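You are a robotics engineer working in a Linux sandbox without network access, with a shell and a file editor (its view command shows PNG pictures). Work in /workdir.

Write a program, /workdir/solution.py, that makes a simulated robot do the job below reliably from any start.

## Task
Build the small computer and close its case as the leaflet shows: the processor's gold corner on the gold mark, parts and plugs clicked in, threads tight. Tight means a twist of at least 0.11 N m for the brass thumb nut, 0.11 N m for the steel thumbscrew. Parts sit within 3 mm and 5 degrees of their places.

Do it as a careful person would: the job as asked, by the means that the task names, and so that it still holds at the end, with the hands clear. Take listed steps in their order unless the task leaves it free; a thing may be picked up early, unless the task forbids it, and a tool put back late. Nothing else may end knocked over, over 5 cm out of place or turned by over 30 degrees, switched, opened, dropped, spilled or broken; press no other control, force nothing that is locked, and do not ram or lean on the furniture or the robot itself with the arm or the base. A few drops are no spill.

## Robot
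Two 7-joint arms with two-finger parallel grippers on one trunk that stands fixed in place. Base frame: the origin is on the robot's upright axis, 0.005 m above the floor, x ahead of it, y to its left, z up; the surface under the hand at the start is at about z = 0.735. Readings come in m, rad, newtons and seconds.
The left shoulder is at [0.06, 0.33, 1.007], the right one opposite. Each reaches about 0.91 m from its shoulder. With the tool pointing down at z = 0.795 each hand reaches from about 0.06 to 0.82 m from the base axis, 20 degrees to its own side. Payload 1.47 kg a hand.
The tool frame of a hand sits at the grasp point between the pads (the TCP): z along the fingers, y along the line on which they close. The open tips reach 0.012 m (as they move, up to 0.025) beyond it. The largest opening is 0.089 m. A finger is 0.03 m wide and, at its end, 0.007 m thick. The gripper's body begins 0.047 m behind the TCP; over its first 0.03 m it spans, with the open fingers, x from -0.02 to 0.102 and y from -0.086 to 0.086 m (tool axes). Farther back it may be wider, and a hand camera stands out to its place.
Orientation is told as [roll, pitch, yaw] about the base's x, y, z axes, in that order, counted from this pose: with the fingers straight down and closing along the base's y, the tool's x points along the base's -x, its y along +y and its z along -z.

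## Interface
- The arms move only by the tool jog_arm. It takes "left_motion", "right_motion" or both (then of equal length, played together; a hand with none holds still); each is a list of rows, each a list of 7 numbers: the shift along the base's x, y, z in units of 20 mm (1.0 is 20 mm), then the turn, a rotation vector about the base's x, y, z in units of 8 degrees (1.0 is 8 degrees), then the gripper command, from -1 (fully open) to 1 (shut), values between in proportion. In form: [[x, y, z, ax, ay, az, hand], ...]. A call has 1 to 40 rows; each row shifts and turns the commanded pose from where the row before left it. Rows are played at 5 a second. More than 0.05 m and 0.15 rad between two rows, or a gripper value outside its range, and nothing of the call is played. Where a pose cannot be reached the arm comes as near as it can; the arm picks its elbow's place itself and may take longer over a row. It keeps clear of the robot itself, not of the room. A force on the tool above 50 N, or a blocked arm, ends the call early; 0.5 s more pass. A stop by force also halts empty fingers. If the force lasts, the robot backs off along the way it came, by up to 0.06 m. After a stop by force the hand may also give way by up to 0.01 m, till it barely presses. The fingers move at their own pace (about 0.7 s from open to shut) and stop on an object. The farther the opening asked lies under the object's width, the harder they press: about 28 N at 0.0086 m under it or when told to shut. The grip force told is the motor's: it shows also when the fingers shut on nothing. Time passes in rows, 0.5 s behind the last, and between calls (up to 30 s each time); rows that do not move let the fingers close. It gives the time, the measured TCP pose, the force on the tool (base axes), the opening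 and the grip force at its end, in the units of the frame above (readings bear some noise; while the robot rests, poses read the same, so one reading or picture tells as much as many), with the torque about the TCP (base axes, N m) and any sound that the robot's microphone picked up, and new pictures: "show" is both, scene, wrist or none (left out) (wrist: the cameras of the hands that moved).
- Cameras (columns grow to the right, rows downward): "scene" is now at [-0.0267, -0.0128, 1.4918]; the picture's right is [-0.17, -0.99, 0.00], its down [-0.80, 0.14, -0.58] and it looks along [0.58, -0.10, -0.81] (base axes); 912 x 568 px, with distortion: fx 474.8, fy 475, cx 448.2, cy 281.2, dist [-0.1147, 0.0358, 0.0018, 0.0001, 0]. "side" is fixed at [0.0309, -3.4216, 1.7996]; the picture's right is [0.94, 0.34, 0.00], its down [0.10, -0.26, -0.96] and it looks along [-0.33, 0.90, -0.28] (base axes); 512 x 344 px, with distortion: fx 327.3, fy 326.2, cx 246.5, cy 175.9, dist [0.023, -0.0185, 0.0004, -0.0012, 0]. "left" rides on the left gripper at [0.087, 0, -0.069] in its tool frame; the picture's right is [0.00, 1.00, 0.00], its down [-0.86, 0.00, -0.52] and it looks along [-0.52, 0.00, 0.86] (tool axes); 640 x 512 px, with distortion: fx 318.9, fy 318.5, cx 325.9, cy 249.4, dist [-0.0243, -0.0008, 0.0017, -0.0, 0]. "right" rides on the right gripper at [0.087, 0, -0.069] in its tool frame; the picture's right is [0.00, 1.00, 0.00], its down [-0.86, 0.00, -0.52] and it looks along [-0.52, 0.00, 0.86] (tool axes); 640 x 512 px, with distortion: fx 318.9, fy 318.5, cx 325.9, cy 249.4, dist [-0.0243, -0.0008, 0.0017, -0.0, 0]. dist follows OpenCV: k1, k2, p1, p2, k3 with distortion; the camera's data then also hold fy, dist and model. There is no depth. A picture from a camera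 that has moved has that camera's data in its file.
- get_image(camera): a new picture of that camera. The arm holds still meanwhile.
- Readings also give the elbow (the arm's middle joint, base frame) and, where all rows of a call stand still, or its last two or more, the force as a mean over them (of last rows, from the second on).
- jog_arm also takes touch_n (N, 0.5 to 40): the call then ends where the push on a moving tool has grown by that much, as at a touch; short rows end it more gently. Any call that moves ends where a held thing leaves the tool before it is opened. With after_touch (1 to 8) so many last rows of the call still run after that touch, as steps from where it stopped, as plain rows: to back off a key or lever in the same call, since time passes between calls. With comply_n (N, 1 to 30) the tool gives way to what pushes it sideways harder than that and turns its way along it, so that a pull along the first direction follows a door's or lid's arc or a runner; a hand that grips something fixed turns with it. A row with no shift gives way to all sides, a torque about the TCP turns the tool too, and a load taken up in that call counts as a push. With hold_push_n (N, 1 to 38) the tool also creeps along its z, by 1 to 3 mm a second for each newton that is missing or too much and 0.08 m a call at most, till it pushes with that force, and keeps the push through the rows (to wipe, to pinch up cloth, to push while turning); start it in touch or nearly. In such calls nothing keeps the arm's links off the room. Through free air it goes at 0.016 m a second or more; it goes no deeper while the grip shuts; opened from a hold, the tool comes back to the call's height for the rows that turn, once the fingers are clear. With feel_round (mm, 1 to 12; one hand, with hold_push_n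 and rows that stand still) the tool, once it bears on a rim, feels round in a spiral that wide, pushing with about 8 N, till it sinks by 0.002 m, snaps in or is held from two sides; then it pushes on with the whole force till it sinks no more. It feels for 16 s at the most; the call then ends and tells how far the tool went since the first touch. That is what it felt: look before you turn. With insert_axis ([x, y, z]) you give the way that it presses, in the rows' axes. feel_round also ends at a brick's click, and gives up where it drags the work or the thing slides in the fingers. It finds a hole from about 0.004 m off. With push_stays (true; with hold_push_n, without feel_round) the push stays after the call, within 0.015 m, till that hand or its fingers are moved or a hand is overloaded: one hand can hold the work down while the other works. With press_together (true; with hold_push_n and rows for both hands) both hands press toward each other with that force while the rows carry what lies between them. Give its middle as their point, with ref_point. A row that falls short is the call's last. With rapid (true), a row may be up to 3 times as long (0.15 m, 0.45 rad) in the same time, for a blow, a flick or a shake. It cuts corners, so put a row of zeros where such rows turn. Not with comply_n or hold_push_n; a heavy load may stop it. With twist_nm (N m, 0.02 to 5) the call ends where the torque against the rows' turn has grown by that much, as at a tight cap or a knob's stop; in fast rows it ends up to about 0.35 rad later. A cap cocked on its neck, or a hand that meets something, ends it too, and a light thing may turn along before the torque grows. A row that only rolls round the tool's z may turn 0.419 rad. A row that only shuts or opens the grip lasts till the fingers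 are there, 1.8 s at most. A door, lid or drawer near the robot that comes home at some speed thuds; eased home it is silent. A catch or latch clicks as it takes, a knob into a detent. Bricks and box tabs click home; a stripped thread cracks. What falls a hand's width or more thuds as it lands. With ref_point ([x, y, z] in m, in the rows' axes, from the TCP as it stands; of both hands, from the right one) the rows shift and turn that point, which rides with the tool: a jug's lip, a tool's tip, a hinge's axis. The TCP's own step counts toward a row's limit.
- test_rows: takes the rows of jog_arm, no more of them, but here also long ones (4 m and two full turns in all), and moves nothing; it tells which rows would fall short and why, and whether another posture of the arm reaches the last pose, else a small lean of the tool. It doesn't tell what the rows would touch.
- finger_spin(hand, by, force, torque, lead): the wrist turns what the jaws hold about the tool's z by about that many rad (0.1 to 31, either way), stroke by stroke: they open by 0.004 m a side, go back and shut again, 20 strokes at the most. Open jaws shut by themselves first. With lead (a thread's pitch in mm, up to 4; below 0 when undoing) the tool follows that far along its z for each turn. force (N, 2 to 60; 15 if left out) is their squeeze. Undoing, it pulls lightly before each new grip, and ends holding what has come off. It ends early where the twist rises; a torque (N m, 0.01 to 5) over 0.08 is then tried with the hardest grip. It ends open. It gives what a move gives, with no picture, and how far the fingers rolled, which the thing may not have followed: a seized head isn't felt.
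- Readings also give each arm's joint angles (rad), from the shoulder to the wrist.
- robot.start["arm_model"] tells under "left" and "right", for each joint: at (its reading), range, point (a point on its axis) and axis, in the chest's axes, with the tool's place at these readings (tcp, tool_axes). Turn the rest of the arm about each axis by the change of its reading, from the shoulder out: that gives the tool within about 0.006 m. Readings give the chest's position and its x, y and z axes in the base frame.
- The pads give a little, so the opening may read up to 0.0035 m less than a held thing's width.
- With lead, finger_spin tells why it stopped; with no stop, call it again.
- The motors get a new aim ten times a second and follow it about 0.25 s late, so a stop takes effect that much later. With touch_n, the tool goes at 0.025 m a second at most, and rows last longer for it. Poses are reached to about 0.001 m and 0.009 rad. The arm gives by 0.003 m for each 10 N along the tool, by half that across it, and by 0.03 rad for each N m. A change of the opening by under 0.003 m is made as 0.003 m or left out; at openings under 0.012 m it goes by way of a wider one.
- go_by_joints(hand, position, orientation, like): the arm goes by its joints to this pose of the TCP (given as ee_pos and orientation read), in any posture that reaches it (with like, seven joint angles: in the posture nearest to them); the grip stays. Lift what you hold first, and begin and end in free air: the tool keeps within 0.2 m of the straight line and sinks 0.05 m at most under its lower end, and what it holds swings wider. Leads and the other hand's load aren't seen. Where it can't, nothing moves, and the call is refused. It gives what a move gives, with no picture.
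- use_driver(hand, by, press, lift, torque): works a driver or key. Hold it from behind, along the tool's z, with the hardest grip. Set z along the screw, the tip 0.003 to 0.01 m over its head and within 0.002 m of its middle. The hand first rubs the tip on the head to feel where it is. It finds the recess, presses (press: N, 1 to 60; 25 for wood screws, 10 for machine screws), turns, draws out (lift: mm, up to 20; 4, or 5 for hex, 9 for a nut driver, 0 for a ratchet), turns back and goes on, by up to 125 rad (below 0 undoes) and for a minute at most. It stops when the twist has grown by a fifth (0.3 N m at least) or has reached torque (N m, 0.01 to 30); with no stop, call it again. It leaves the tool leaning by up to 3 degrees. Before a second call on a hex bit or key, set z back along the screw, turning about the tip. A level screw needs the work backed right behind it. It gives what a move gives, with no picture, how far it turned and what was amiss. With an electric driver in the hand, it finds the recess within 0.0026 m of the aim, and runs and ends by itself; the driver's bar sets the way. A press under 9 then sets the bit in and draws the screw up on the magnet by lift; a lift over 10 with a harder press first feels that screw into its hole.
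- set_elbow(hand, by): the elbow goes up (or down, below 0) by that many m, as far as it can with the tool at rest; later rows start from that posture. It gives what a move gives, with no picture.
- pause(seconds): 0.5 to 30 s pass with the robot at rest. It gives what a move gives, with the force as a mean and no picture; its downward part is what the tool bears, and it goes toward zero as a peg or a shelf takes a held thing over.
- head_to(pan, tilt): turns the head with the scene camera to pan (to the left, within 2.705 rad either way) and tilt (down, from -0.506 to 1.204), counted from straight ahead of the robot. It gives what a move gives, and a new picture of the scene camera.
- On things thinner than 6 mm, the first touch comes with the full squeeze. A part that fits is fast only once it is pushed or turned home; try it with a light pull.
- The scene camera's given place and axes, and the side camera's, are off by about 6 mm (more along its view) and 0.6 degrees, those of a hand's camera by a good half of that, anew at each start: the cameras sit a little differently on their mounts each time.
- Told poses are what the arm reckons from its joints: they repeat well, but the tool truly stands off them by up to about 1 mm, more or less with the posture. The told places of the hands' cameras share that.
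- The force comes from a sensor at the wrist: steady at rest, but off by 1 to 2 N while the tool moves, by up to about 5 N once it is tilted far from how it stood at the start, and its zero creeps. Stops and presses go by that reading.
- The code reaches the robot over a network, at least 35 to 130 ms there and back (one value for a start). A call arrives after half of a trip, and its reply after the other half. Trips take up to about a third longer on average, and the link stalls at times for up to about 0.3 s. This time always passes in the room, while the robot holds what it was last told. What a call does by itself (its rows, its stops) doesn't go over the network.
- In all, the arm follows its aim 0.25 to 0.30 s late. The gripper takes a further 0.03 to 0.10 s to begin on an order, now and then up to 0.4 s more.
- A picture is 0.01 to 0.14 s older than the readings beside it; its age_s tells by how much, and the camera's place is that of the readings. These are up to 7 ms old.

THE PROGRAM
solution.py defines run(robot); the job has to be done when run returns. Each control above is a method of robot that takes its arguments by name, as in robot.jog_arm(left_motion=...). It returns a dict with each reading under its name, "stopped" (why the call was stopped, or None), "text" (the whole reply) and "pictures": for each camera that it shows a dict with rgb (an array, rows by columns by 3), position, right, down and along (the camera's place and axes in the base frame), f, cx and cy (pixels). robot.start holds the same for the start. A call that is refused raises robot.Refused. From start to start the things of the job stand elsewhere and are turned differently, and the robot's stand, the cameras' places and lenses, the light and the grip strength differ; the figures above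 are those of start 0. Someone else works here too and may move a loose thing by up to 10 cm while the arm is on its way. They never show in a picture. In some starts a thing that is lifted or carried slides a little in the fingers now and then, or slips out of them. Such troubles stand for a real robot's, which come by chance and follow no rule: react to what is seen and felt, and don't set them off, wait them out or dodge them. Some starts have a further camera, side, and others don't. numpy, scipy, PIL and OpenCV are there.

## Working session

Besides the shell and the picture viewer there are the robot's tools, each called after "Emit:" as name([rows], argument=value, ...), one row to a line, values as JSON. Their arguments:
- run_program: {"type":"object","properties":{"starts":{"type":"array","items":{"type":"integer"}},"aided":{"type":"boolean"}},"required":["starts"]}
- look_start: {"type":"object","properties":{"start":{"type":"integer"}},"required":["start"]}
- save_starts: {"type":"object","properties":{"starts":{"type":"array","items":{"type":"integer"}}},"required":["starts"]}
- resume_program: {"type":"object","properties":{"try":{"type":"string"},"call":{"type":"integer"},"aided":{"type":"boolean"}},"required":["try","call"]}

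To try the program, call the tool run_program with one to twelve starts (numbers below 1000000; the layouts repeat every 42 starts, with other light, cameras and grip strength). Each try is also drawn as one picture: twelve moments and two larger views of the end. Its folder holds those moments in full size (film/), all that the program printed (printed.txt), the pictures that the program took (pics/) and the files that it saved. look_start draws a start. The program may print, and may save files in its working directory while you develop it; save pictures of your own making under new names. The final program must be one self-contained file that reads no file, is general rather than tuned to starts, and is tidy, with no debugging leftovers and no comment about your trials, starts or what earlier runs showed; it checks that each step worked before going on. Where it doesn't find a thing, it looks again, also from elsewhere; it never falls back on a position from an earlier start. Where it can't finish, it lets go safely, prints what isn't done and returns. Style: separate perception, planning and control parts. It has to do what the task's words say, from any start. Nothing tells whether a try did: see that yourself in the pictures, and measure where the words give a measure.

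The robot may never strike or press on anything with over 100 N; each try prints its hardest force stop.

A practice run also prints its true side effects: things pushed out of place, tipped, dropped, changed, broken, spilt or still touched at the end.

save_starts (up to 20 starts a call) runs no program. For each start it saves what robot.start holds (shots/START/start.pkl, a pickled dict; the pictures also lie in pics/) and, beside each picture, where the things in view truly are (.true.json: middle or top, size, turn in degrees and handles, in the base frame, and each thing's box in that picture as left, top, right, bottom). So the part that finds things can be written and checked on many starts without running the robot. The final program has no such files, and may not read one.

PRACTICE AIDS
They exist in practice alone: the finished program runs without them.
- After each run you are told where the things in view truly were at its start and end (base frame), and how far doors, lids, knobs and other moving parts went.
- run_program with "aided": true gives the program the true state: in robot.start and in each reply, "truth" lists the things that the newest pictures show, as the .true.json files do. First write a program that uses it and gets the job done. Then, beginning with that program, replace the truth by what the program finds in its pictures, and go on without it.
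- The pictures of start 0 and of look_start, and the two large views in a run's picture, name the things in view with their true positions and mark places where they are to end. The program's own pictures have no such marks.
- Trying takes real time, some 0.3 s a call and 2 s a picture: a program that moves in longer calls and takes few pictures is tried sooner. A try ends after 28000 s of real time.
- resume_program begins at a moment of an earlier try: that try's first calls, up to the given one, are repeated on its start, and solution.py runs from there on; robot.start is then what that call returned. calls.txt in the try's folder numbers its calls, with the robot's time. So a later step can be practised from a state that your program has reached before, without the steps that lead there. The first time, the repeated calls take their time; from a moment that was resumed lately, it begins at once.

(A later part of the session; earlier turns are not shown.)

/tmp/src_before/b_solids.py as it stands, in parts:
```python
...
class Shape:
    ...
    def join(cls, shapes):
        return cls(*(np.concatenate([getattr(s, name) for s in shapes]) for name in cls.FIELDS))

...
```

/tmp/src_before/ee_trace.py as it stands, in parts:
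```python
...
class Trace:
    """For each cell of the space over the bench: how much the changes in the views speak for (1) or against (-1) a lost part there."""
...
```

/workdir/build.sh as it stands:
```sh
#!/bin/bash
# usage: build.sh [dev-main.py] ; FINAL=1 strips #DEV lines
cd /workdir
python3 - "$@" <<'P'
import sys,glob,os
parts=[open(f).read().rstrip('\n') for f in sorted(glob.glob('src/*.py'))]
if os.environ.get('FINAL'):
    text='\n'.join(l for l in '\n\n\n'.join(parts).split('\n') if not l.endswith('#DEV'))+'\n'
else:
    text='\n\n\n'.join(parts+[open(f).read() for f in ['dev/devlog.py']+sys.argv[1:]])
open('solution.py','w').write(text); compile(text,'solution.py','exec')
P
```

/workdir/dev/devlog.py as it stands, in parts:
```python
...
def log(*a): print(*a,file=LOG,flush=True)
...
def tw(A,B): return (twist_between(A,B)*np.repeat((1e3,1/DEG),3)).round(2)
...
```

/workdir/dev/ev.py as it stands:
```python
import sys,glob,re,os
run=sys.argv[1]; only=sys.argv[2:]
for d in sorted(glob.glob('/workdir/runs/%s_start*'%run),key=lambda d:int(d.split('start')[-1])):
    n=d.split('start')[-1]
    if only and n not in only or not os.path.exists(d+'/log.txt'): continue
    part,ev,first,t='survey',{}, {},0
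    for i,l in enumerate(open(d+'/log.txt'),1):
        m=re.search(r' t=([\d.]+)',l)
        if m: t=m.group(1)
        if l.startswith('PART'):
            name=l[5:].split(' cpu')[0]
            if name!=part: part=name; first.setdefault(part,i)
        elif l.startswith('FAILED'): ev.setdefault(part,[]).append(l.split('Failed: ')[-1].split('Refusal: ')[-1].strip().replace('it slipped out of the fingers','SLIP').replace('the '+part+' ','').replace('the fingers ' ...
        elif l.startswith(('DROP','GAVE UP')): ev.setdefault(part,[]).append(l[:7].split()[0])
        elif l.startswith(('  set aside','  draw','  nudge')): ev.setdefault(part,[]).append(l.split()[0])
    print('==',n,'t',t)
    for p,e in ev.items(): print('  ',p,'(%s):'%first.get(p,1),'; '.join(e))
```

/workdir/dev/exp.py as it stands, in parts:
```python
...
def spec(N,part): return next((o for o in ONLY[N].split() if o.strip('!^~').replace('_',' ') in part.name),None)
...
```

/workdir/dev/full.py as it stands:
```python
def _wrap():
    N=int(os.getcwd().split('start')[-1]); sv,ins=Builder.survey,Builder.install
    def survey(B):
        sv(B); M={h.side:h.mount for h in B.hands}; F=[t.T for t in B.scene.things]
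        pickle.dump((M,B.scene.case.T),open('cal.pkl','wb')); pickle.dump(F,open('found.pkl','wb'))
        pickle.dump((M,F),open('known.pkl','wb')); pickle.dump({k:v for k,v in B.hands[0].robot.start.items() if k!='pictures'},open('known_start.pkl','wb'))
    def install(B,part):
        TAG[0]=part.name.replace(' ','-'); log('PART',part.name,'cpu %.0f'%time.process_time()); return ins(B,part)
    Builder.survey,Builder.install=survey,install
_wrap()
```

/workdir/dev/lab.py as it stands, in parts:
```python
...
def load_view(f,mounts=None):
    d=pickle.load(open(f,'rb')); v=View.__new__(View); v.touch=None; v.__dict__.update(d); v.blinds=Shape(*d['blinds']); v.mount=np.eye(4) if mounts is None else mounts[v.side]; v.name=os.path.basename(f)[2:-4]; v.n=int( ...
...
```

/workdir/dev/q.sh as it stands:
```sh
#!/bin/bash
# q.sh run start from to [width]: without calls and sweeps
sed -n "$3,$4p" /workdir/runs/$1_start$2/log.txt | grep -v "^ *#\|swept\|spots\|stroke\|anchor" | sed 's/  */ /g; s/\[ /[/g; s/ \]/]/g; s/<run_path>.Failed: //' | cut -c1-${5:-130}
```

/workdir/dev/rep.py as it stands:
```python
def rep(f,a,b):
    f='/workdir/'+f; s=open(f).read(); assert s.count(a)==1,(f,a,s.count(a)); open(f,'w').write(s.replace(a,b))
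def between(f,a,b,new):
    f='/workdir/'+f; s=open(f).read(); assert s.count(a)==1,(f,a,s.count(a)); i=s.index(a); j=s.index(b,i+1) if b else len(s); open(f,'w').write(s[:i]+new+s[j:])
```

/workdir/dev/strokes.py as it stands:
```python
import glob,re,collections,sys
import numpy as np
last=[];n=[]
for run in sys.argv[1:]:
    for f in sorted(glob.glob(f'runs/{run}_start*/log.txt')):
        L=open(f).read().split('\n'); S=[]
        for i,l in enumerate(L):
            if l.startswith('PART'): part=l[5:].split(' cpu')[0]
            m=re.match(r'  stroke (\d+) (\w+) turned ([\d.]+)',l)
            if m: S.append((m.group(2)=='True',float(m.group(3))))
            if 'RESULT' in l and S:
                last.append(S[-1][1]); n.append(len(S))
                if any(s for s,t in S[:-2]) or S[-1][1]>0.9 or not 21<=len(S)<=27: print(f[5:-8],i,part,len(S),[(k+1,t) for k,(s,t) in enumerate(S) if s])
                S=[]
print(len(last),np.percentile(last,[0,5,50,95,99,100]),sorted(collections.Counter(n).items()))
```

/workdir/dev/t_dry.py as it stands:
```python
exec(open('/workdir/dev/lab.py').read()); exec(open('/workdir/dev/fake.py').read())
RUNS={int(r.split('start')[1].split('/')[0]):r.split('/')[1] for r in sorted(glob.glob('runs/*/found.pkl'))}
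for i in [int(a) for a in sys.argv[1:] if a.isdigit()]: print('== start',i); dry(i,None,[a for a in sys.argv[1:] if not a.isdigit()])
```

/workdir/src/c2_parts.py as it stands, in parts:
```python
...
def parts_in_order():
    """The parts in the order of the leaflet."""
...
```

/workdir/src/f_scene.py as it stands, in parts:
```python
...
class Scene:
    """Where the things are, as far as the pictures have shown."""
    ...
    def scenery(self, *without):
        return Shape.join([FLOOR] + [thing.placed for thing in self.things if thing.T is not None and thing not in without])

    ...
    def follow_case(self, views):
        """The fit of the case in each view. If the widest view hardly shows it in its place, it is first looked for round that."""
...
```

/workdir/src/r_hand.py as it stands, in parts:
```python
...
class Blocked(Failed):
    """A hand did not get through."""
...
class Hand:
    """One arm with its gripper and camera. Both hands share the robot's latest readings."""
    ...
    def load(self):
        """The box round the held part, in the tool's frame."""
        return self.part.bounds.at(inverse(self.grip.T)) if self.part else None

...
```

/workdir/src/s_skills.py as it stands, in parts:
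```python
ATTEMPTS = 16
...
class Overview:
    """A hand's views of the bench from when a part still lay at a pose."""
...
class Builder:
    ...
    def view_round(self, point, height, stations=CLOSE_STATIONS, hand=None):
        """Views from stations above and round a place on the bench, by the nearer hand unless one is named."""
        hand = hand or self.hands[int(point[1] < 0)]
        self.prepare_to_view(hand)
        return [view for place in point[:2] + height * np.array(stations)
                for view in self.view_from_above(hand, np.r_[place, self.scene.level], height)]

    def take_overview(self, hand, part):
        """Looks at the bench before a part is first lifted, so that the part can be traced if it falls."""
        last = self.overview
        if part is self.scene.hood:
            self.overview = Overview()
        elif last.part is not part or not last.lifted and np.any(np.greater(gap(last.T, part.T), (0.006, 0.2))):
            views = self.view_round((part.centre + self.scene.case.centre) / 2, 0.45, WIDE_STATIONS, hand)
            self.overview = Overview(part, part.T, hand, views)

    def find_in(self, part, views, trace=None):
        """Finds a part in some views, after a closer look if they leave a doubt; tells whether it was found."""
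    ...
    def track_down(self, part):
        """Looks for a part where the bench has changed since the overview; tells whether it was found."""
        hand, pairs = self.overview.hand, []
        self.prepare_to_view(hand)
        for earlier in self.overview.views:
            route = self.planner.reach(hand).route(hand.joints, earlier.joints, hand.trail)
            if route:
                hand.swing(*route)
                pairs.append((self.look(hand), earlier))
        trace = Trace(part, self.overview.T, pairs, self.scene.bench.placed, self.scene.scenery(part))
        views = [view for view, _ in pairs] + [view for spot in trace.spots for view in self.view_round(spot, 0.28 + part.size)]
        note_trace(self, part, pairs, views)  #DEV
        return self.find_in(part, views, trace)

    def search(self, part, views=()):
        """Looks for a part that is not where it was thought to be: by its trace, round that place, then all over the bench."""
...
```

```bash
cd /workdir && head -c 2500 dev/lab.py; cat > dev/t_case.py <<'E'
exec(open('/workdir/dev/lab.py').read())
import time
def load_trace(f):
    d=pickle.load(open(f,'rb')); S=Scene(parts_in_order()); run=os.path.dirname(f)
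    for t,(T,home,seated,misses) in zip(S.things,d['things']):
        t.T=T; t.misses=misses
        if isinstance(t,Part): t.home,t.seated=home,seated
    get=lambda k: load_view(glob.glob(f'{run}/v_{k:03d}_*.pkl')[0])
    return S,d,get
for f in sys.argv[1:]:
    S,d,get=load_trace(f); T=S.case.T; t=time.time()
    V=[get(a) for a,b in d['pairs']]
    fits=S.follow_case(V)
    print(f[5:],[(round(x.support,2),x.count) for x in fits],tw(T,S.case.T),'%.1fs'%(time.time()-t))
E
./build.sh dev/full.py && OMP_NUM_THREADS=1 python3 dev/t_case.py runs/033_start131/t_1316* runs/033_start131/t_[36]* runs/033_start126/t_* runs/033_start128/t_* runs/033_start132/t_[3-6]??_* runs/031_start108/t_* 2>&1 | cut -c1-220 | grep -v anchor
```

```text
import glob,os,sys,pickle,time
os.makedirs('/tmp/t',exist_ok=True); os.chdir('/tmp/t')
for _f in sorted(glob.glob('/workdir/src/*.py'))+['/workdir/dev/devlog.py']: exec(compile(open(_f).read(),_f,'exec'))
os.chdir('/workdir'); sys.path.insert(0,'/workdir/dev')
from tools import mont
np.set_printoptions(precision=2,suppress=True,linewidth=200,legacy='1.25')
log=print
def load_view(f,mounts=None):
    d=pickle.load(open(f,'rb')); v=View.__new__(View); v.touch=None; v.__dict__.update(d); v.blinds=Shape(*d['blinds']); v.mount=np.eye(4) if mounts is None else mounts[v.side]; v.name=os.path.basename(f)[2:-4]; v.n=int(v.name.split('_')[0]); return v
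def load_run(run,mounts=None,pat='*'):
    return sorted((load_view(f,mounts) for f in glob.glob(f'/workdir/runs/{run}/v_{pat}.pkl')),key=lambda v:v.n)
def gam(im,g=0.7): return (255*(im/255.)**g).astype(np.uint8)
def upright(v,im):
    d=v.T[2,:2] if v.T[2,2]>-0.95 else v.T[0,:2]
    if abs(d[1])>abs(d[0]): return np.ascontiguousarray(im if d[1]<0 else im[::-1,::-1])
    return np.ascontiguousarray(np.rot90(im,1 if d[0]>0 else -1))
def onz(v,uv,z):
    n=cv2.undistortPoints(np.array(uv,float).reshape(-1,1,2),v.K,v.dist).reshape(-1,2); r=np.c_[n,np.ones(len(n))]@v.T[:3,:3].T
    return v.eye+r*((z-v.eye[2])/r[:,2])[:,None]
def overlay(v,S,scenery,scale=3,g=0.7,crop=None,pad=8,size=None,dots=True):
    e=Edges(v,S,scenery,2.5)
    if not len(e.points): crop=crop or (0,0,640,512)
    x0,y0,x1,y1=crop or (*np.maximum(e.pixels.min(0)-pad,0).astype(int),*(e.pixels.max(0)+pad).astype(int))
    if size: scale=size/max(x1-x0,y1-y0)
    im=cv2.resize(gam(v.rgb[y0:y1,x0:x1,::-1],g),None,fx=scale,fy=scale,interpolation=cv2.INTER_CUBIC)
    if len(e.points) and dots:
        pl,st=peaks(e.response(3)); ok=(st*(abs(pl)<0.8)).max(1)>0.4
        for q,o in zip((e.pixels-(x0,y0)+.5)*scale-.5,ok): cv2.circle(im,tuple((q*8).astype(int)),7 if scale>1.5 else 3,(255,255,0) if o else (255,0,255),-1,cv2.LINE_8,3)
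    return upright(v,im)
  swept [([564, -22], 0.17)]
search case (0.42 s0.39 c0.79 p0.00 n6377 [562. -20. 797.])
033_start131/t_1316_left-thumbscrew.pkl [(0.91, 1730), (0.91, 1679), (0.86, 1435), (0.88, 1619)] [-35.19  12.92   0.     0.01   0.    10.92] 5.2s
033_start131/t_331_front-thumb-nut.pkl [(0.57, 919), (0.5, 1428), (0.56, 1549), (0.6, 1265)] [0. 0. 0. 0. 0. 0.] 0.4s
033_start131/t_635_right-memory-module.pkl [(0.61, 1417), (0.66, 1072), (0.67, 910), (0.7, 386)] [0. 0. 0. 0. 0. 0.] 0.3s
033_start131/t_659_right-memory-module.pkl [(0.62, 1413), (0.66, 1068), (0.67, 914), (0.7, 382)] [0. 0. 0. 0. 0. 0.] 0.3s
033_start126/t_1343_right-thumbscrew.pkl [(0.93, 1607), (0.93, 1726), (0.9, 1685), (0.4, 1464)] [0. 0. 0. 0. 0. 0.] 0.8s
033_start126/t_1405_right-thumbscrew.pkl [(0.92, 1431), (0.93, 1728), (0.89, 1682), (0.9, 1474)] [0. 0. 0. 0. 0. 0.] 0.8s
033_start126/t_1435_right-thumbscrew.pkl [(0.93, 1564), (0.93, 1727), (0.9, 1684), (0.9, 1470)] [0. 0. 0. 0. 0. 0.] 0.7s
033_start128/t_1090_middle-disk.pkl [(0.66, 828), (0.7, 1120), (0.69, 760), (0.68, 303)] [0. 0. 0. 0. 0. 0.] 0.3s
033_start128/t_562_left-memory-module.pkl [(0.63, 1308), (0.61, 1174), (0.68, 1059), (0.69, 551)] [0. 0. 0. 0. 0. 0.] 0.3s
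033_start132/t_317_front-thumb-nut.pkl [(0.56, 1360), (0.53, 1364), (0.63, 974)] [0. 0. 0. 0. 0. 0.] 0.3s
033_start132/t_530_heat-sink.pkl [(0.55, 1338), (0.56, 1191), (0.57, 1220), (0.61, 901)] [0. 0. 0. 0. 0. 0.] 0.4s
  swept [([528, 28], 0.4)]
search case (0.72 s0.63 c0.84 p0.00 n5885 [528.  30. 796.])
031_start108/t_1450_right-thumbscrew.pkl [(0.88, 1042), (0.93, 1749), (0.94, 1742), (0.91, 1535)] [ 3.42 -3.99 -0.    0.01 -0.   -0.34] 4.7s
  swept [([519, 41], 0.13)]
search case (0.28 s0.32 c0.58 p0.00 n4839 [519.  42. 796.])
031_start108/t_533_heat-sink.pkl [(0.6, 1036), (0.5, 1451), (0.31, 1386), (0.28, 1117)] [-2.73  9.35  0.    0.01 -0.   -0.2 ] 10.5s
```

```bash
cd /workdir && cat dev/full.py | head -40; cat dev/exp.py | cut -c1-260; cat dev/dry.sh
```

```text
def _wrap():
    N=int(os.getcwd().split('start')[-1]); sv,ins=Builder.survey,Builder.install
    def survey(B):
        sv(B); M={h.side:h.mount for h in B.hands}; F=[t.T for t in B.scene.things]
        pickle.dump((M,B.scene.case.T),open('cal.pkl','wb')); pickle.dump(F,open('found.pkl','wb'))
        pickle.dump((M,F),open('known.pkl','wb')); pickle.dump({k:v for k,v in B.hands[0].robot.start.items() if k!='pictures'},open('known_start.pkl','wb'))
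    def install(B,part):
        TAG[0]=part.name.replace(' ','-'); log('PART',part.name,'cpu %.0f'%time.process_time()); return ins(B,part)
    Builder.survey,Builder.install=survey,install
_wrap()
ONLY={100:'data_plug power_plug',105:'data_plug power_plug',107:'right_memory data_plug power_plug',88:'right_memory data_plug power_plug',86:'data_plug power_plug',98:'data_plug power_plug^',108:'data_plug power_plug^',69:'data_plug power_plug^',95:'cooler! p
def run(robot):
    N=int(os.getcwd().split('start')[-1]); B=Builder(Tap(robot)); known='/workdir/known/%d.pkl'%N
    if SKIP and os.path.exists(known):
        M,F=pickle.load(open(known,'rb'))
        for h in B.hands: h.mount[:]=M[h.side]
        for t,T in zip(B.scene.things,F): t.T=T
        for h in B.hands: B.park(h)
    else:
        persist(B.survey); pickle.dump(({h.side:h.mount for h in B.hands},[t.T for t in B.scene.things]),open(known,'wb'))
    pickle.dump(({h.side:h.mount for h in B.hands},B.scene.case.T),open('cal.pkl','wb')); pickle.dump([t.T for t in B.scene.things],open('found.pkl','wb'))
    pickle.dump({k:v for k,v in robot.start.items() if k!='pictures'},open(known.replace('.pkl','_start.pkl'),'wb'))
    log('survey cpu',time.process_time())
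    for part in B.scene.parts:
        if spec(N,part) is None: continue
        TAG[0]=part.name.replace(' ','-'); log('PART',part.name,'cpu %.0f'%time.process_time()); before(B,part,N)
        try: persist(B.install,part)
        except Stuck as x: print('STUCK',part.name); [B.look(h) for h in B.hands]; return
        except Exception as x:
            print('FAILED',part.name,repr(x)[:80]); log('GAVE UP',traceback.format_exc())
            for h in B.hands:
                if h.part:
                    B.look(h)
                    if part.meeting is not None: return
                    try: persist(B.set_aside,h)
                    except Failed: h.let_go(h.width+0.01); h.jog([shift(z=0.05)@h.aim]); part.T=None
    persist(B.stand_clear); log('END cpu',time.process_time())
def spec(N,part): return next((o for o in ONLY[N].split() if o.strip('!^~').replace('_',' ') in part.name),None)
class Tap:
    def __init__(s,r): s.r=r
    def __getattr__(s,k): return getattr(s.r,k)
    def get_image(s,**k):
        d=s.r.get_image(**k)
        if d.get('truth'): pickle.dump(d['truth'],open('u_%03d.pkl'%(NCALL[0]+1),'wb'))
        return d
ARM={}; ASIDE=set(); _lift,_swing,_put=Builder.lift,Hand.swing,Builder.put_in
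def armed(h): return (ARM.get(h.part) or [0])[0]
def drop(h):
    p=h.part; log('DROP',p.name,pp(h.T)); ARM[p].pop(0)
    h.set_opening(min(h.width+0.008,WIDEST)); h.jog([],rest=2); h.set_opening(0)
def lift(B,h,height):
    _lift(B,h,height); m=armed(h)
    if m<0: h.jog([shift(z=-m)@h.aim],touch_n=7) if h.part.meeting is not None else h.glide(shift(z=-m)@h.aim); drop(h)
def swing(h,*route,**k):
    m=armed(h)
    if m>0 and route:
        way=[h.joints,*route]; x=m*len(route); i=int(x); _swing(h,*way[1:i+1],way[i]+(way[i+1]-way[i])*(x-i)); drop(h)
    _swing(h,*route,**k)
def put(B,st):
    p=st.hand.part
    if p not in ASIDE: return _put(B,st)
    B.set_aside(st.hand); B.search(p); p.seat=inverse(B.scene.case.T)@p.T; p.seated=True
Builder.lift,Hand.swing,Builder.put_in=lift,swing,put
def before(B,part,N):
    o=spec(N,part); r=np.random.default_rng([SEED,N,B.scene.parts.index(part)])
    if '~' in o: ASIDE.add(part)
    ARM[part]=[-r.uniform(0.002,0.02) if part.meeting is not None else -r.uniform(0.001,0.1) if r.random()<0.45 or part is B.scene.hood else r.uniform(0.1,0.9) for _ in range(o.count('!'))]

_line=Builder.line_up; DONE=set()
def line(B,h,place):
    N=int(os.getcwd().split('start')[-1]); p=h.part
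    if '^' in (spec(N,p) or '') and p not in DONE:
        DONE.add(p); r=np.random.default_rng([SEED,N]); d=(r.choice((-4,4)),0,r.uniform(0,6)); log('FAKE SLIDE',d); h.grip=Grip(shift_mm(*d)@h.grip.T,h.grip.width); p.T=h.T@inverse(h.grip.T)
    return _line(B,h,place)
Builder.line_up=line
#!/bin/bash
cd /workdir; export OMP_NUM_THREADS=1 OPENBLAS_NUM_THREADS=1
python3 dev/t_dry.py "$@" 2>&1 | tee /tmp/dry_$1.out | grep -vE "^      #|over seat|down\?|clicked|pressed|started|centre by|RESULT|watch $|FELT|top at|cpu" | sed 's/\[[^]]*\]//g' | tr -d '\n' | sed 's/PART/\n/g; s/== /\n==/g; s/  */ /g' | grep -E "==|pick|FAILED|GAVEUP" | cut -c1-${W:-400}
```

```bash
cd /workdir && python3 - <<'E'
exec(open('/workdir/dev/rep.py').read())
S='src/s_skills.py'
rep(S,'''            self.overview = Overview(part, part.T, hand, views)
''','''            self.overview = Overview(part, part.T, hand, views)
            self.scene.follow_case(views)
''')
rep(S,'''        trace = Trace(part, self.overview.T, pairs, self.scene.bench.placed, self.scene.scenery(part))
        views = [view for view, _ in pairs] + [view for spot in trace.spots for view in self.view_round(spot, 0.28 + part.size)]
''','''        views = [view for view, _ in pairs]
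        self.scene.follow_case(views)
        trace = Trace(part, self.overview.T, pairs, self.scene.bench.placed, self.scene.scenery(part))
        views += [view for spot in trace.spots for view in self.view_round(spot, 0.28 + part.size)]
''')
E
cat >> dev/exp.py <<'E'

_open=Hand.set_opening; COUNT={}
def opening(h,o):
    _open(h,o); p=h.part; N=int(os.getcwd().split('start')[-1])
    if p and p.pitch and o>0.02 and '&' in (spec(N,p) or ''):
        COUNT[p]=COUNT.get(p,0)+1
        if COUNT[p]==1+N%3: raise Blocked('FAKE')
Hand.set_opening=opening
E
sed -i "s/o.strip('!^~')/o.strip('!^~\&')/" dev/exp.py
python3 - <<'E'
import glob,re,collections
C=collections.defaultdict(list)
for run in ('025','027','031','033'):
    for f in sorted(glob.glob(f'runs/{run}_start*/log.txt')):
        L=open(f).read().split('\n'); part='survey'; seen=set()
        for i,l in enumerate(L):
            if l.startswith('PART'): part=l[5:].split(' cpu')[0]
            if l.startswith('FAILED') and part not in seen:
                seen.add(part); why=l.split(': ',1)[-1].replace(part,'X')[:40]
                if 'slipped' not in why: C[part.split()[-1],why].append(f[5:-8].replace('_start',':')+'@%d'%(i+1))
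for k,v in sorted(C.items()): print(k,*v)
E
```

```text
('card', 'the X did not click in') 027:92@1447
('card', 'the X did not go into its seat') 025:67@915 025:72@922
('cell', 'the X did not go into its seat') 027:94@583 031:105@645
('cooler', 'the X is not fast in its seat') 027:97@177
('cooler', 'the right hand was stopped on its way') 031:110@185
('disk', 'the X did not go into its seat') 031:111@1323
('disk', 'the left arm has no free way') 025:66@1308
('fan', 'it has twisted in the fingers') 031:100@998
('fan', 'the X did not click in') 025:67@1214
('fan', 'the fingers missed it') 025:71@974 025:72@1371 025:73@960
('hood', 'the X did not go into its seat') 025:86@1412 027:92@1981 031:103@1463
('hood', 'the fingers have no room to take the lef') 027:94@1360 027:99@1332
('hood', 'the fingers missed it') 027:89@1366
('module', 'the X did not go into its seat') 031:110@1153 033:126@815
('module', 'the left hand was stopped on its way') 031:106@705
('nut', 'the X did not take its thread') 025:85@430
('nut', 'the fingers met something') 025:68@193
('nut', 'the fingers missed it') 031:110@698 033:114@211
('plug', 'it found no way there; nothing moved') 033:112@1102
('plug', 'the X did not click in') 031:107@1234
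('plug', 'the fingers have no room to take the X') 031:100@1223
('plug', 'the fingers met something') 027:88@1198
('plug', 'the fingers missed it') 025:72@1545 025:86@1082 031:105@1193 033:132@1188
('plug', 'the left arm has no free way') 027:94@1115
('plug', 'the left hand was stopped on its way') 025:67@2047
('processor', 'it found no way there; nothing moved') 025:84@120
('processor', 'the X is not fast in its seat') 025:72@136 031:100@142 031:105@151 033:115@151 033:133@148
('processor', 'the fingers missed it') 025:66@163 027:91@164 027:95@124
('sink', 'the X did not go into its seat') 033:126@673
('thumbscrew', 'it found no way there; nothing moved') 033:132@2020
('thumbscrew', 'the X did not go into its seat') 033:128@1906
('thumbscrew', 'the X did not take its thread') 025:73@1418 027:91@1812 027:94@1684 033:131@1611
('thumbscrew', 'the X is not fast in its seat') 033:130@1668
('thumbscrew', 'the fingers have no room to take the X') 031:108@1607
('thumbscrew', 'the fingers missed it') 025:86@1694 027:89@1786
```

```bash
cd /workdir && dev/q.sh 033 115 100 215 130 | grep -v "^search\|settle"; echo; dev/q.sh 033 133 100 215 130 | grep -v "^search\|settle"
```

```text
PART processor cpu 75
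 pick right 1 cost 0.04 width 38.0 open 55.9 [377. 131.1 787.7 -180. -0. -8.]
 follow tray near 0.37 far 0.38 c 0.72 n 374 moved [0.37 -0.2 0. -0. -0. 0.11]
 follow processor near 0.36 far 0.37 c 0.73 n 270 moved [-0.73 0.11 -0.14 -0. -0.01 -0.13]
 orient processor [0.45 0. 0. 0.] [6. 0. 0. 0.]
 seat cost 0.03 open 55.9 [528.9 26.8 794.1 -180. 0. -7.5]
 watch 
 follow processor near 0.62 far 0.62 c 0.71 n 416 moved [0.79 0.05 -0.31 0.15 -0.85 -0.1]
 orient processor [5.36 0. 0. 0.44] [11.36 0. 0. 0.44]
 over seat [0.95 -0.01 11.5 0.02 0.7 0.17]
 down? [0.26 0.22 2.2 0.14 0.18 0.17]
 wiggled 0.6 [-0.5 -0.36 2.31 0.02 -0.22 -0.17] [0.14 0.1 0.02]
 wiggled 1.2 [0.52 -0.52 2.21 0.02 0.01 -0.35] [0.23 0.02 -0.02]
 FELT processor [0.53 -0.6 2.41 -0.09 -0.45 -0.35]
 follow processor near 0.50 far 0.54 c 0.83 n 392 moved [-0.04 -0. 1.32 0.54 3.9 -0.29]
 orient processor [3.89 0. 0. 0.] [15.26 0. 0. 0.44]
 RESULT processor [-0.2 -0.01 1.32 0.02 3.94 -0.29]
 orient processor [0 0 0 0] [15.26 0. 0. 0.44]
FAILED the processor is not fast in its seat
PART processor cpu 79
 trace [([401, 125], 0.15), ([515, 41], 0.14)]
 at home processor s0.65 c0.85 p0.20 n678 [-0.45 0.02 0. 0.97 -0.59 -0.02]
 orient processor [0. 0. 10.85 0.] [0. 0.44 26.11 0.]
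PART cooler cpu 86
 pick left 6 cost 1.62 width 58.0 open 75.9 [550.5 562.2 791.7 -180. 0. -104.4]
 follow cooler near 0.55 far 0.56 c 0.66 n 317 moved [0.09 0.22 -0.1 -0.06 -0.01 0.07]
 orient cooler [111.17 102.52] [298.12 214.41]
 seat cost 0.03 open 75.9 [528.6 26.6 819. -180. 0.1 -97.5]
 watch 
 follow cooler near 0.50 far 0.50 c 0.65 n 697 moved [0.65 0.18 -0.37 -0.1 0.35 -0.01]
 orient cooler [201.95 147.75] [500.07 362.16]
 over seat [-0.44 1.07 20.77 0.35 0.08 0.06]
 down? [-0.37 -0.07 0.37 -0.1 -0.04 0.]
 FELT cooler [-0.37 -0.07 0.37 -0.1 -0.04 0.]

PART processor cpu 80
 pick right 1 cost 0.05 width 38.0 open 55.9 [356. 94.7 787.8 180. 0. 9.5]
 follow tray near 0.45 far 0.45 c 0.75 n 372 moved [0.13 0.23 0. 0. -0. 0.03]
 follow processor near 0.38 far 0.38 c 0.69 n 252 moved [0.08 0.02 0.09 -0. 0.02 -0.11]
 orient processor [0.39 0. 0. 0.] [6.65 0. 0. 0.]
 seat cost 0.03 open 55.9 [532.2 31.6 794.1 180. -0.1 7.5]
 watch 
 follow processor near 0.61 far 0.61 c 0.62 n 399 moved [0.36 0.08 -0.32 0.62 -0.84 0.44]
 orient processor [5.65 0. 0. 0.43] [12.3 0. 0. 0.43]
 over seat [0.17 -0.35 11.29 0.62 1.14 -0.46]
 down? [0.13 -0.2 2.99 -0.07 0.22 0.06]
 wiggled 0.6 [0.06 -0.12 2.99 0.05 -0.06 -0.06] [0.08 0. 0.]
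 wiggled 1.2 [0.46 -0.06 2.99 0.28 -0.29 -0.17] [0.09 0.03 -0.04]
 FELT processor [0.46 -0.01 2.99 0.39 -0.29 -0.16]
 follow processor near 0.47 far 0.54 c 0.68 n 390 moved [0.12 0.03 1.61 0.19 3.81 -0.09]
 orient processor [5.47 0. 0. 0.12] [17.77 0. 0. 0.55]
 RESULT processor [-0.03 0.04 1.62 0.69 3.75 -0.09]
 orient processor [0 0 0 0] [17.77 0. 0. 0.55]
FAILED the processor is not fast in its seat
PART processor cpu 84
 trace [([379, 94], 0.2), ([511, 43], 0.14)]
 at home processor s0.57 c0.84 p0.02 n703 [-0.2 -0.29 -0.19 0.48 -0.5 0.12]
 orient processor [0. 0. 0. 11.57] [0. 0. 0.55 29.33]
PART cooler cpu 91
 pick left 1 cost 0.16 width 58.0 open 75.9 [402.9 239.6 791.6 180. 0. -12.4]
 follow cooler near 0.58 far 0.58 c 0.44 n 353 moved [0.34 -0.3 -0.35 -0.02 -0.03 -0.13]
 orient cooler [141.29 75.72] [403. 212.93]
 seat cost 0.03 open 75.9 [531.5 31.4 818.5 -180. -0. -172.5]
 watch 
 follow cooler near 0.50 far 0.50 c 0.62 n 661 moved [-0.18 0.09 -0.9 0.26 0.13 0.19]
 orient cooler [168.98 53.79] [571.99 266.71]
 over seat [-0.55 0.59 21.07 0.52 -0.12 -0.2]
 down? [-0.11 0.32 0.07 0.01 -0.01 -0.2]
 FELT cooler [-0.11 0.32 0.07 0.01 -0.01 -0.2]
 follow cooler near 0.48 far 0.49 c 0.65 n 585 moved [0.57 -0.67 -0.08 -0.29 0.08 -0.13]
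 orient cooler [156.04 71.97] [728.03 338.68]
 RESULT cooler [-0.44 0.84 -0.08 0.28 -0.12 -0.13]
PART rear thumb nut cpu 95
 pick right 4 cost 3.49 width 8.0 open 25.9 [314.9 160.6 774.5 180. 7.3 12.2]
```

```bash
cd /workdir && python3 - <<'E'
L=open('dev/exp.py').read().split('\n')
print(L[0][-80:])
L[0]="ONLY={131:'hood left_thumbscrew&',130:'hood right_thumbscrew&',132:'data_plug power_plug',113:'processor cooler rear_thumb&',126:'processor cooler front_thumb&',128:'hood right_thumbscrew&'}; ATTEMPTS=8; SKIP=True; SEED=34"
open('dev/exp.py','w').write('\n'.join(L))
E
(W=200 timeout 500 dev/dry.sh 131 | tail -22) && ./build.sh dev/exp.py
```

```text
5:'cooler! power_plug^',110:'cooler! power_plug'}; ATTEMPTS=6; SKIP=True; SEED=4
==start 131views 18
 processor pick right 1 cost 0.03 width 38.0 open 55.9 anchor 0.13 1632 0.13 1632 0.13 1632 0.13 1632 swept , 0.13)]search case (0.38 s0.38 c0.69 p0.00 n6072 ) anchor 0.61 1579 0.61 1579 0.61 1579 0.6
 cooler pick left 1 cost 0.05 width 58.0 open 75.9 anchor 0.36 1227 0.36 1227 0.36 1227 0.36 1227 swept , 0.11)]search case (0.33 s0.34 c0.66 p0.00 n4704 ) seat cost 0.03 open 75.9 
 rear thumb nut pick left 9 cost 6.69 width 18.0 open 35.9 anchor 0.36 1160 0.36 1160 0.36 1160 0.38 1034 swept , 0.09)]search case (0.21 s0.26 c0.50 p0.00 n4796 ) hand over 4 cost 6.34 + 0.68 hand ov
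 front thumb nut pick left 4 cost 3.50 width 8.0 open 25.9 anchor 0.36 1148 0.36 1148 0.36 1148 0.31 404 swept , 0.09)]search case (0.28 s0.33 c0.55 p0.00 n3846 ) hand over 0 cost 3.47 + 0.52 seat cos
 clock cellFAILED Failed: the fingers have no room to take the clock cellFAILED Failed: the fingers have no room to take the clock cell pick left 6 cost 3.31 width 3.2 open 21.1 anchor 0.35 1149 0.35 
 heat sink pick left 2 cost 0.04 width 32.0 open 49.9 anchor 0.36 1140 0.36 1140 0.36 1140 0.36 1140 swept , 0.08)]search case (0.26 s0.32 c0.51 p0.00 n4776 ) seat cost 0.03 open 49.9 
 left memory module pick left 1 cost 1.47 width 6.8 open 24.7 anchor 0.33 1098 0.33 1098 0.33 1098 0.33 1098 swept , 0.1)]search case (0.26 s0.30 c0.56 p0.00 n4904 ) seat cost 1.44 open 13.0 
 right memory module pick left 4 cost 1.96 width 6.8 open 24.7 anchor 0.34 1059 0.34 1059 0.34 1059 0.34 1059 swept , 0.09)]search case (0.24 s0.29 c0.53 p0.00 n5068 ) seat cost 1.43 open 13.0 
 sound card pick left 1 cost 0.12 width 1.6 open 19.5 anchor 0.34 1047 0.34 1047 0.34 1047 0.34 1047 swept , 0.08)]search case (0.24 s0.28 c0.54 p0.00 n5184 ) seat cost 0.10 open 19.5 
 network card pick left 1 cost 0.11 width 1.6 open 19.5 anchor 0.33 1040 0.33 1040 0.33 1040 0.33 1040 swept , 0.07)]search case (0.21 s0.27 c0.49 p0.00 n5564 ) seat cost 0.10 open 19.5 
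 case fan pick left 1 cost 1.28 width 60.0 open 77.9 anchor 0.33 1040 0.33 1040 0.33 1040 0.33 1040 swept , 0.07)]search case (0.22 s0.26 c0.54 p0.00 n5416 ) seat cost 1.17 open 68.8 
 data plug pick right 6 cost 6.75 width 15.7 open 19.9 anchor 0.56 1159 0.56 1159 0.56 1159 0.56 1159 hand over 1 cost 3.97 + 0.73 seat cost 0.64 open 17.1 
 power plug pick right 6 cost 7.51 width 29.3 open 42.0 anchor 0.56 1148 0.56 1148 0.56 1148 0.56 1148 hand over 0 cost 5.01 + 1.45 seat cost 1.40 open 16.8 
 rear disk pick left 1 cost 0.09 width 7.0 open 24.9 anchor 0.46 985 0.46 985 0.46 985 0.46 985 seat cost 0.07 open 24.9 
 middle disk pick left 0 cost 0.25 width 7.0 open 24.9 anchor 0.34 993 0.34 993 0.34 993 0.34 993 swept , 0.06)]search case (0.16 s0.22 c0.42 p0.00 n5924 ) seat cost 0.23 open 19.7 
 front disk pick left 1 cost 0.25 width 7.0 open 24.9 anchor 0.55 957 0.55 957 0.55 957 0.55 957 seat cost 0.22 open 19.7 
 hood pick right 20 cost 13.13 width 18.0 open 35.9 anchor 0.56 896 0.56 896 0.56 896 0.56 896 set aside pick right 1 cost 1.06 width 17.4 open 35.3 seat cost 0.16 open 35.3 
 left thumbscrew pick left 16 cost 3.91 width 3.5 open 21.4 anchor 0.13 1719 0.13 1719 0.13 1719 0.13 1719 swept , 0.1)]search case (0.07 s0.08 c0.64 p0.00 n6580 ) hand over 1 cost 3.85 + 0.84 seat co
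 right thumbscrew pick right 16 cost 5.53 width 3.5 open 21.4 anchor 0.09 1742 0.09 1742 0.09 1742 0.09 1742 swept , 0.17)]search case (0.09 s0.14 c0.37 p0.00 n5964 ) hand over 7 cost 5.38 + 1.06 seat
```

Emit:
run_program(starts=[131,130,132,113,126,128])

```text
start 131: the program ran to its end; ended at 916 s after 419 calls; force stops 0; side effects: none; picture: runs/034_start131/film.png
truly, at the start (base frame, m): black case hood middle [0.728, -0.437, 0.812], turned -164.0 degrees; square processor middle [0.476, 0.129, 0.755], turned -97.0 degrees; low fan cooler middle [0.496, 0.256, 0.756], turned 128.0 degrees; blue memory module middle [0.706, 0.443, 0.758], turned -93.0 degrees; blue memory module middle [0.704, 0.405, 0.758], turned -93.0 degrees; green network card middle [0.702, 0.356, 0.779], turned -93.0 degrees; red sound card middle [0.7, 0.31, 0.779], turned -93.0 degrees; solid-state disk middle [0.558, 0.389, 0.791], turned -101.0 degrees; solid-state disk middle [0.519, 0.396, 0.791], turned -101.0 degrees; solid-state disk middle [0.479, 0.403, 0.791], turned -101.0 degrees; clock cell middle [0.469, 0.073, 0.75], turned -97.0 degrees; brass thumb nut middle [0.397, -0.069, 0.744], turned 3.0 degrees; brass thumb nut middle [0.416, -0.215, 0.744], turned -4.0 degrees; orange heat sink middle [0.691, 0.186, 0.746], turned 109.0 degrees; white case fan middle [0.625, 0.245, 0.766], turned -99.0 degrees; black power plug middle [0.658, -0.191, 0.788], turned 82.0 degrees
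truly, at the end (base frame, m): black case hood middle [0.592, -0.035, 0.818], turned -98.0 degrees; low fan cooler middle [0.496, 0.256, 0.756], turned 128.0 degrees; green network card middle [0.702, 0.356, 0.779], turned -93.0 degrees; red sound card middle [0.7, 0.31, 0.779], turned -93.0 degrees; solid-state disk middle [0.558, 0.389, 0.791], turned -101.0 degrees; solid-state disk middle [0.519, 0.396, 0.791], turned -101.0 degrees; solid-state disk middle [0.479, 0.403, 0.791], turned -101.0 degrees; brass thumb nut middle [0.397, -0.069, 0.744], turned 3.0 degrees; brass thumb nut middle [0.416, -0.215, 0.744], turned -4.0 degrees; orange heat sink middle [0.691, 0.186, 0.746], turned 109.0 degrees; white case fan middle [0.625, 0.245, 0.766], turned -99.0 degrees; steel thumbscrew middle [0.495, -0.296, 0.745], turned 77.0 degrees; steel thumbscrew middle [0.705, 0.027, 0.863], turned 59.0 degrees; disk holder middle [0.519, 0.396, 0.751], turned -101.0 degrees

start 130: the program ran to its end; ended at 591 s after 278 calls; force stops 0; side effects: none; picture: runs/034_start130/film.png
truly, at the start (base frame, m): black case hood middle [0.637, -0.426, 0.822], turned 81.0 degrees; square processor middle [0.363, 0.107, 0.765], turned -74.0 degrees; low fan cooler middle [0.443, 0.553, 0.766], turned -34.0 degrees; blue memory module middle [0.598, 0.405, 0.768], turned -74.0 degrees; blue memory module middle [0.608, 0.369, 0.768], turned -74.0 degrees; green network card middle [0.623, 0.322, 0.789], turned -74.0 degrees; red sound card middle [0.636, 0.278, 0.789], turned -74.0 degrees; solid-state disk middle [0.457, 0.418, 0.801], turned -46.0 degrees; solid-state disk middle [0.428, 0.39, 0.801], turned -46.0 degrees; solid-state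 disk middle [0.399, 0.362, 0.801], turned -46.0 degrees; clock cell middle [0.379, 0.052, 0.76], turned -74.0 degrees; brass thumb nut middle [0.405, -0.135, 0.754], turned 9.0 degrees; brass thumb nut middle [0.46, -0.185, 0.753], turned 108.0 degrees; orange heat sink middle [0.405, 0.24, 0.756], turned -22.0 degrees; white case fan middle [0.739, 0.071, 0.759], turned 99.0 degrees; black power plug middle [0.66, -0.105, 0.798], turned 104.0 degrees
truly, at the end (base frame, m): black case hood middle [0.571, 0.021, 0.828], turned -76.0 degrees; square processor middle [0.363, 0.107, 0.765], turned -74.0 degrees; low fan cooler middle [0.443, 0.553, 0.766], turned -34.0 degrees; blue memory module middle [0.598, 0.405, 0.768], turned -74.0 degrees; blue memory module middle [0.608, 0.369, 0.768], turned -74.0 degrees; green network card middle [0.623, 0.322, 0.789], turned -74.0 degrees; red sound card middle [0.636, 0.278, 0.789], turned -74.0 degrees; solid-state disk middle [0.457, 0.418, 0.801], turned -46.0 degrees; solid-state disk middle [0.428, 0.39, 0.801], turned -46.0 degrees; solid-state disk middle [0.399, 0.362, 0.801], turned -46.0 degrees; brass thumb nut middle [0.405, -0.135, 0.754], turned 9.0 degrees; brass thumb nut middle [0.46, -0.185, 0.753], turned 108.0 degrees; orange heat sink middle [0.405, 0.24, 0.756], turned -22.0 degrees; white case fan middle [0.739, 0.071, 0.759], turned 99.0 degrees; steel thumbscrew middle [0.338, 0.217, 0.755], turned -70.0 degrees; disk holder middle [0.428, 0.39, 0.761], turned -46.0 degrees

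start 132: the program ran to its end; ended at 209 s after 125 calls; force stops 0; side effects: none; picture: runs/034_start132/film.png
truly, at the start (base frame, m): black case hood middle [0.479, -0.437, 0.815], turned 151.0 degrees; square processor middle [0.367, 0.122, 0.757], turned -98.0 degrees; low fan cooler middle [0.396, 0.243, 0.759], turned 35.0 degrees; blue memory module middle [0.679, 0.404, 0.761], turned -99.0 degrees; blue memory module middle [0.673, 0.366, 0.761], turned -99.0 degrees; green network card middle [0.667, 0.318, 0.782], turned -99.0 degrees; red sound card middle [0.66, 0.272, 0.782], turned -99.0 degrees; solid-state disk middle [0.529, 0.408, 0.794], turned -82.0 degrees; solid-state disk middle [0.489, 0.402, 0.794], turned -82.0 degrees; solid-state disk middle [0.45, 0.396, 0.794], turned -82.0 degrees; clock cell middle [0.359, 0.065, 0.752], turned -98.0 degrees; brass thumb nut middle [0.258, -0.316, 0.746], turned 155.0 degrees; brass thumb nut middle [0.318, 0.071, 0.747], turned -88.0 degrees; orange heat sink middle [0.619, 0.191, 0.749], turned -111.0 degrees; white case fan middle [0.725, 0.167, 0.751], turned -87.0 degrees; black power plug middle [0.539, -0.193, 0.79], turned 79.0 degrees
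truly, at the end (base frame, m): black case hood middle [0.479, -0.437, 0.815], turned 151.0 degrees; square processor middle [0.367, 0.122, 0.757], turned -98.0 degrees; low fan cooler middle [0.396, 0.243, 0.759], turned 35.0 degrees; blue memory module middle [0.679, 0.404, 0.761], turned -99.0 degrees; blue memory module middle [0.673, 0.366, 0.761], turned -99.0 degrees; green network card middle [0.667, 0.318, 0.782], turned -99.0 degrees; red sound card middle [0.66, 0.272, 0.782], turned -99.0 degrees; solid-state disk middle [0.529, 0.408, 0.794], turned -82.0 degrees; solid-state disk middle [0.489, 0.402, 0.794], turned -82.0 degrees; solid-state disk middle [0.45, 0.396, 0.794], turned -82.0 degrees; clock cell middle [0.359, 0.065, 0.752], turned -98.0 degrees; brass thumb nut middle [0.258, -0.316, 0.746], turned 155.0 degrees; brass thumb nut middle [0.318, 0.071, 0.747], turned -88.0 degrees; orange heat sink middle [0.619, 0.191, 0.749], turned -111.0 degrees; white case fan middle [0.725, 0.167, 0.751], turned -87.0 degrees; black power plug middle [0.523, -0.093, 0.771], turned 79.0 degrees

start 113: the program ran to its end; ended at 495 s after 258 calls; force stops 0; side effects: none; picture: runs/034_start113/film.png
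truly, at the start (base frame, m): black case hood middle [0.659, -0.184, 0.812], turned -1.0 degrees; square processor middle [0.345, 0.232, 0.754], turned -83.0 degrees; low fan cooler middle [0.526, 0.712, 0.756], turned 101.0 degrees; blue memory module middle [0.501, 0.596, 0.758], turned -89.0 degrees; blue memory module middle [0.501, 0.558, 0.758], turned -89.0 degrees; green network card middle [0.504, 0.509, 0.778], turned -90.0 degrees; red sound card middle [0.504, 0.463, 0.778], turned -90.0 degrees; solid-state disk middle [0.361, 0.554, 0.791], turned -82.0 degrees; solid-state disk middle [0.321, 0.549, 0.791], turned -82.0 degrees; clock cell middle [0.352, 0.175, 0.749], turned -83.0 degrees; brass thumb nut middle [0.315, 0.006, 0.743], turned 29.0 degrees; brass thumb nut middle [0.44, 0.36, 0.743], turned 152.0 degrees; orange heat sink middle [0.543, 0.386, 0.746], turned -138.0 degrees; white case fan middle [0.313, 0.4, 0.748], turned 3.0 degrees; black power plug middle [0.588, -0.001, 0.787], turned 97.0 degrees; red data plug middle [0.537, -0.007, 0.786], turned 151.0 degrees
truly, at the end (base frame, m): black case hood middle [0.659, -0.184, 0.812], turned -1.0 degrees; low fan cooler middle [0.504, 0.188, 0.783], turned -83.0 degrees; green network card middle [0.504, 0.509, 0.778], turned -90.0 degrees; red sound card middle [0.504, 0.463, 0.778], turned -90.0 degrees; clock cell middle [0.352, 0.175, 0.749], turned -83.0 degrees; brass thumb nut middle [0.315, 0.006, 0.743], turned 29.0 degrees; brass thumb nut middle [0.547, 0.194, 0.791], turned 143.0 degrees; white case fan middle [0.313, 0.4, 0.748], turned 3.0 degrees; black power plug middle [0.588, 0.0, 0.787], turned 97.0 degrees; red data plug middle [0.537, -0.006, 0.786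], turned 162.0 degrees; steel thumbscrew middle [0.367, -0.144, 0.744], turned 70.0 degrees; steel thumbscrew middle [0.393, -0.209, 0.744], turned 9.0 degrees; disk holder middle [0.321, 0.549, 0.751], turned -82.0 degrees; card holder middle [0.502, 0.529, 0.749], turned -89.0 degrees

start 126: the program ran to its end; ended at 532 s after 273 calls; force stops 0; side effects: none; picture: runs/034_start126/film.png
truly, at the start (base frame, m): black case hood middle [0.526, -0.434, 0.811], turned 178.0 degrees; square processor middle [0.415, 0.077, 0.753], turned -104.0 degrees; low fan cooler middle [0.462, 0.261, 0.755], turned -102.0 degrees; blue memory module middle [0.751, 0.386, 0.757], turned -113.0 degrees; blue memory module middle [0.737, 0.351, 0.757], turned -113.0 degrees; green network card middle [0.719, 0.306, 0.778], turned -113.0 degrees; red sound card middle [0.702, 0.263, 0.778], turned -113.0 degrees; solid-state disk middle [0.552, 0.373, 0.79], turned -108.0 degrees; solid-state disk middle [0.514, 0.386, 0.79], turned -108.0 degrees; solid-state disk middle [0.476, 0.398, 0.79], turned -108.0 degrees; clock cell middle [0.401, 0.022, 0.749], turned -104.0 degrees; brass thumb nut middle [0.733, 0.145, 0.742], turned -134.0 degrees; brass thumb nut middle [0.366, 0.149, 0.742], turned -28.0 degrees; orange heat sink middle [0.612, 0.466, 0.745], turned -45.0 degrees; white case fan middle [0.555, 0.182, 0.747], turned 76.0 degrees; black power plug middle [0.572, -0.214, 0.786], turned 76.0 degrees
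truly, at the end (base frame, m): black case hood middle [0.526, -0.434, 0.811], turned 178.0 degrees; low fan cooler middle [0.562, -0.006, 0.782], turned -104.0 degrees; blue memory module middle [0.751, 0.386, 0.757], turned -113.0 degrees; blue memory module middle [0.737, 0.351, 0.757], turned -113.0 degrees; green network card middle [0.719, 0.306, 0.778], turned -113.0 degrees; red sound card middle [0.702, 0.263, 0.778], turned -113.0 degrees; solid-state disk middle [0.552, 0.373, 0.79], turned -108.0 degrees; solid-state disk middle [0.514, 0.386, 0.79], turned -108.0 degrees; solid-state disk middle [0.476, 0.398, 0.79], turned -108.0 degrees; clock cell middle [0.401, 0.022, 0.749], turned -104.0 degrees; brass thumb nut middle [0.519, 0.005, 0.79], turned -83.0 degrees; brass thumb nut middle [0.366, 0.149, 0.742], turned -28.0 degrees; orange heat sink middle [0.612, 0.466, 0.745], turned -45.0 degrees; white case fan middle [0.555, 0.182, 0.747], turned 76.0 degrees; black power plug middle [0.572, -0.212, 0.786], turned 76.0 degrees; red data plug middle [0.522, -0.2, 0.785], turned 128.0 degrees

start 128: the program ran to its end; ended at 552 s after 272 calls; force stops 0; side effects: none; picture: runs/034_start128/film.png
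truly, at the start (base frame, m): black case hood middle [0.713, -0.467, 0.819], turned 101.0 degrees; square processor middle [0.451, -0.046, 0.761], turned -81.0 degrees; low fan cooler middle [0.494, 0.225, 0.763], turned -15.0 degrees; blue memory module middle [0.666, 0.332, 0.765], turned -80.0 degrees; blue memory module middle [0.672, 0.295, 0.765], turned -80.0 degrees; green network card middle [0.681, 0.247, 0.786], turned -81.0 degrees; red sound card middle [0.689, 0.201, 0.786], turned -81.0 degrees; solid-state disk middle [0.537, 0.364, 0.798], turned -97.0 degrees; solid-state disk middle [0.498, 0.369, 0.798], turned -97.0 degrees; solid-state disk middle [0.458, 0.374, 0.798], turned -97.0 degrees; clock cell middle [0.46, -0.103, 0.757], turned -81.0 degrees; brass thumb nut middle [0.409, 0.031, 0.75], turned 18.0 degrees; brass thumb nut middle [0.468, -0.306, 0.754], turned 10.0 degrees; orange heat sink middle [0.465, 0.128, 0.753], turned -86.0 degrees; white case fan middle [0.38, 0.176, 0.755], turned 98.0 degrees; black power plug middle [0.706, -0.223, 0.794], turned 96.0 degrees
truly, at the end (base frame, m): black case hood middle [0.637, -0.084, 0.825], turned -84.0 degrees; square processor middle [0.451, -0.046, 0.761], turned -81.0 degrees; low fan cooler middle [0.494, 0.225, 0.763], turned -15.0 degrees; red sound card middle [0.689, 0.201, 0.786], turned -81.0 degrees; solid-state disk middle [0.537, 0.364, 0.798], turned -97.0 degrees; solid-state disk middle [0.498, 0.369, 0.798], turned -97.0 degrees; solid-state disk middle [0.458, 0.374, 0.798], turned -97.0 degrees; clock cell middle [0.46, -0.103, 0.757], turned -81.0 degrees; brass thumb nut middle [0.409, 0.031, 0.75], turned 18.0 degrees; brass thumb nut middle [0.468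, -0.306, 0.754], turned 9.0 degrees; white case fan middle [0.38, 0.176, 0.755], turned 98.0 degrees; steel thumbscrew middle [0.746, -0.15, 0.869], turned -109.0 degrees; disk holder middle [0.498, 0.369, 0.758], turned -97.0 degrees
```

```bash
cd /workdir; python3 dev/ev.py 034 | cut -c1-420; python3 dev/strokes.py 034; grep -c "search case" runs/034_start*/log.txt
```

```text
== 113 t 494.6
   rear thumb nut (98): FAILED <run_path>.Blocked: FAKE@165; set
== 126 t 531.7
   front thumb nut (92): FAILED <run_path>.Blocked: FAKE@169; set
== 128 t 552.1
   hood (5): set
   right thumbscrew (59): FAILED <run_path>.Blocked: FAKE@175; set
== 130 t 591.2
   right thumbscrew (39): FAILED <run_path>.Blocked: FAKE@119; set; FAILED <run_path>.Blocked: the rig@174; set
== 131 t 915.5
   hood (4): draw; set; did not go into its seat@122
   left thumbscrew (151): have no room to take the left thum@230; FAILED <run_path>.Blocked: FAKE@358; set
== 132 t 209.2
034_start130 331 right thumbscrew 23 [(3, 1.55), (4, 1.55), (22, 0.19), (23, 0.24)]
5 [0.1    0.1    0.19   0.238  0.2396 0.24  ] [(23, 4), (24, 1)]
runs/034_start113/log.txt:0
runs/034_start126/log.txt:0
runs/034_start128/log.txt:0
runs/034_start130/log.txt:0
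runs/034_start131/log.txt:0
runs/034_start132/log.txt:0
```

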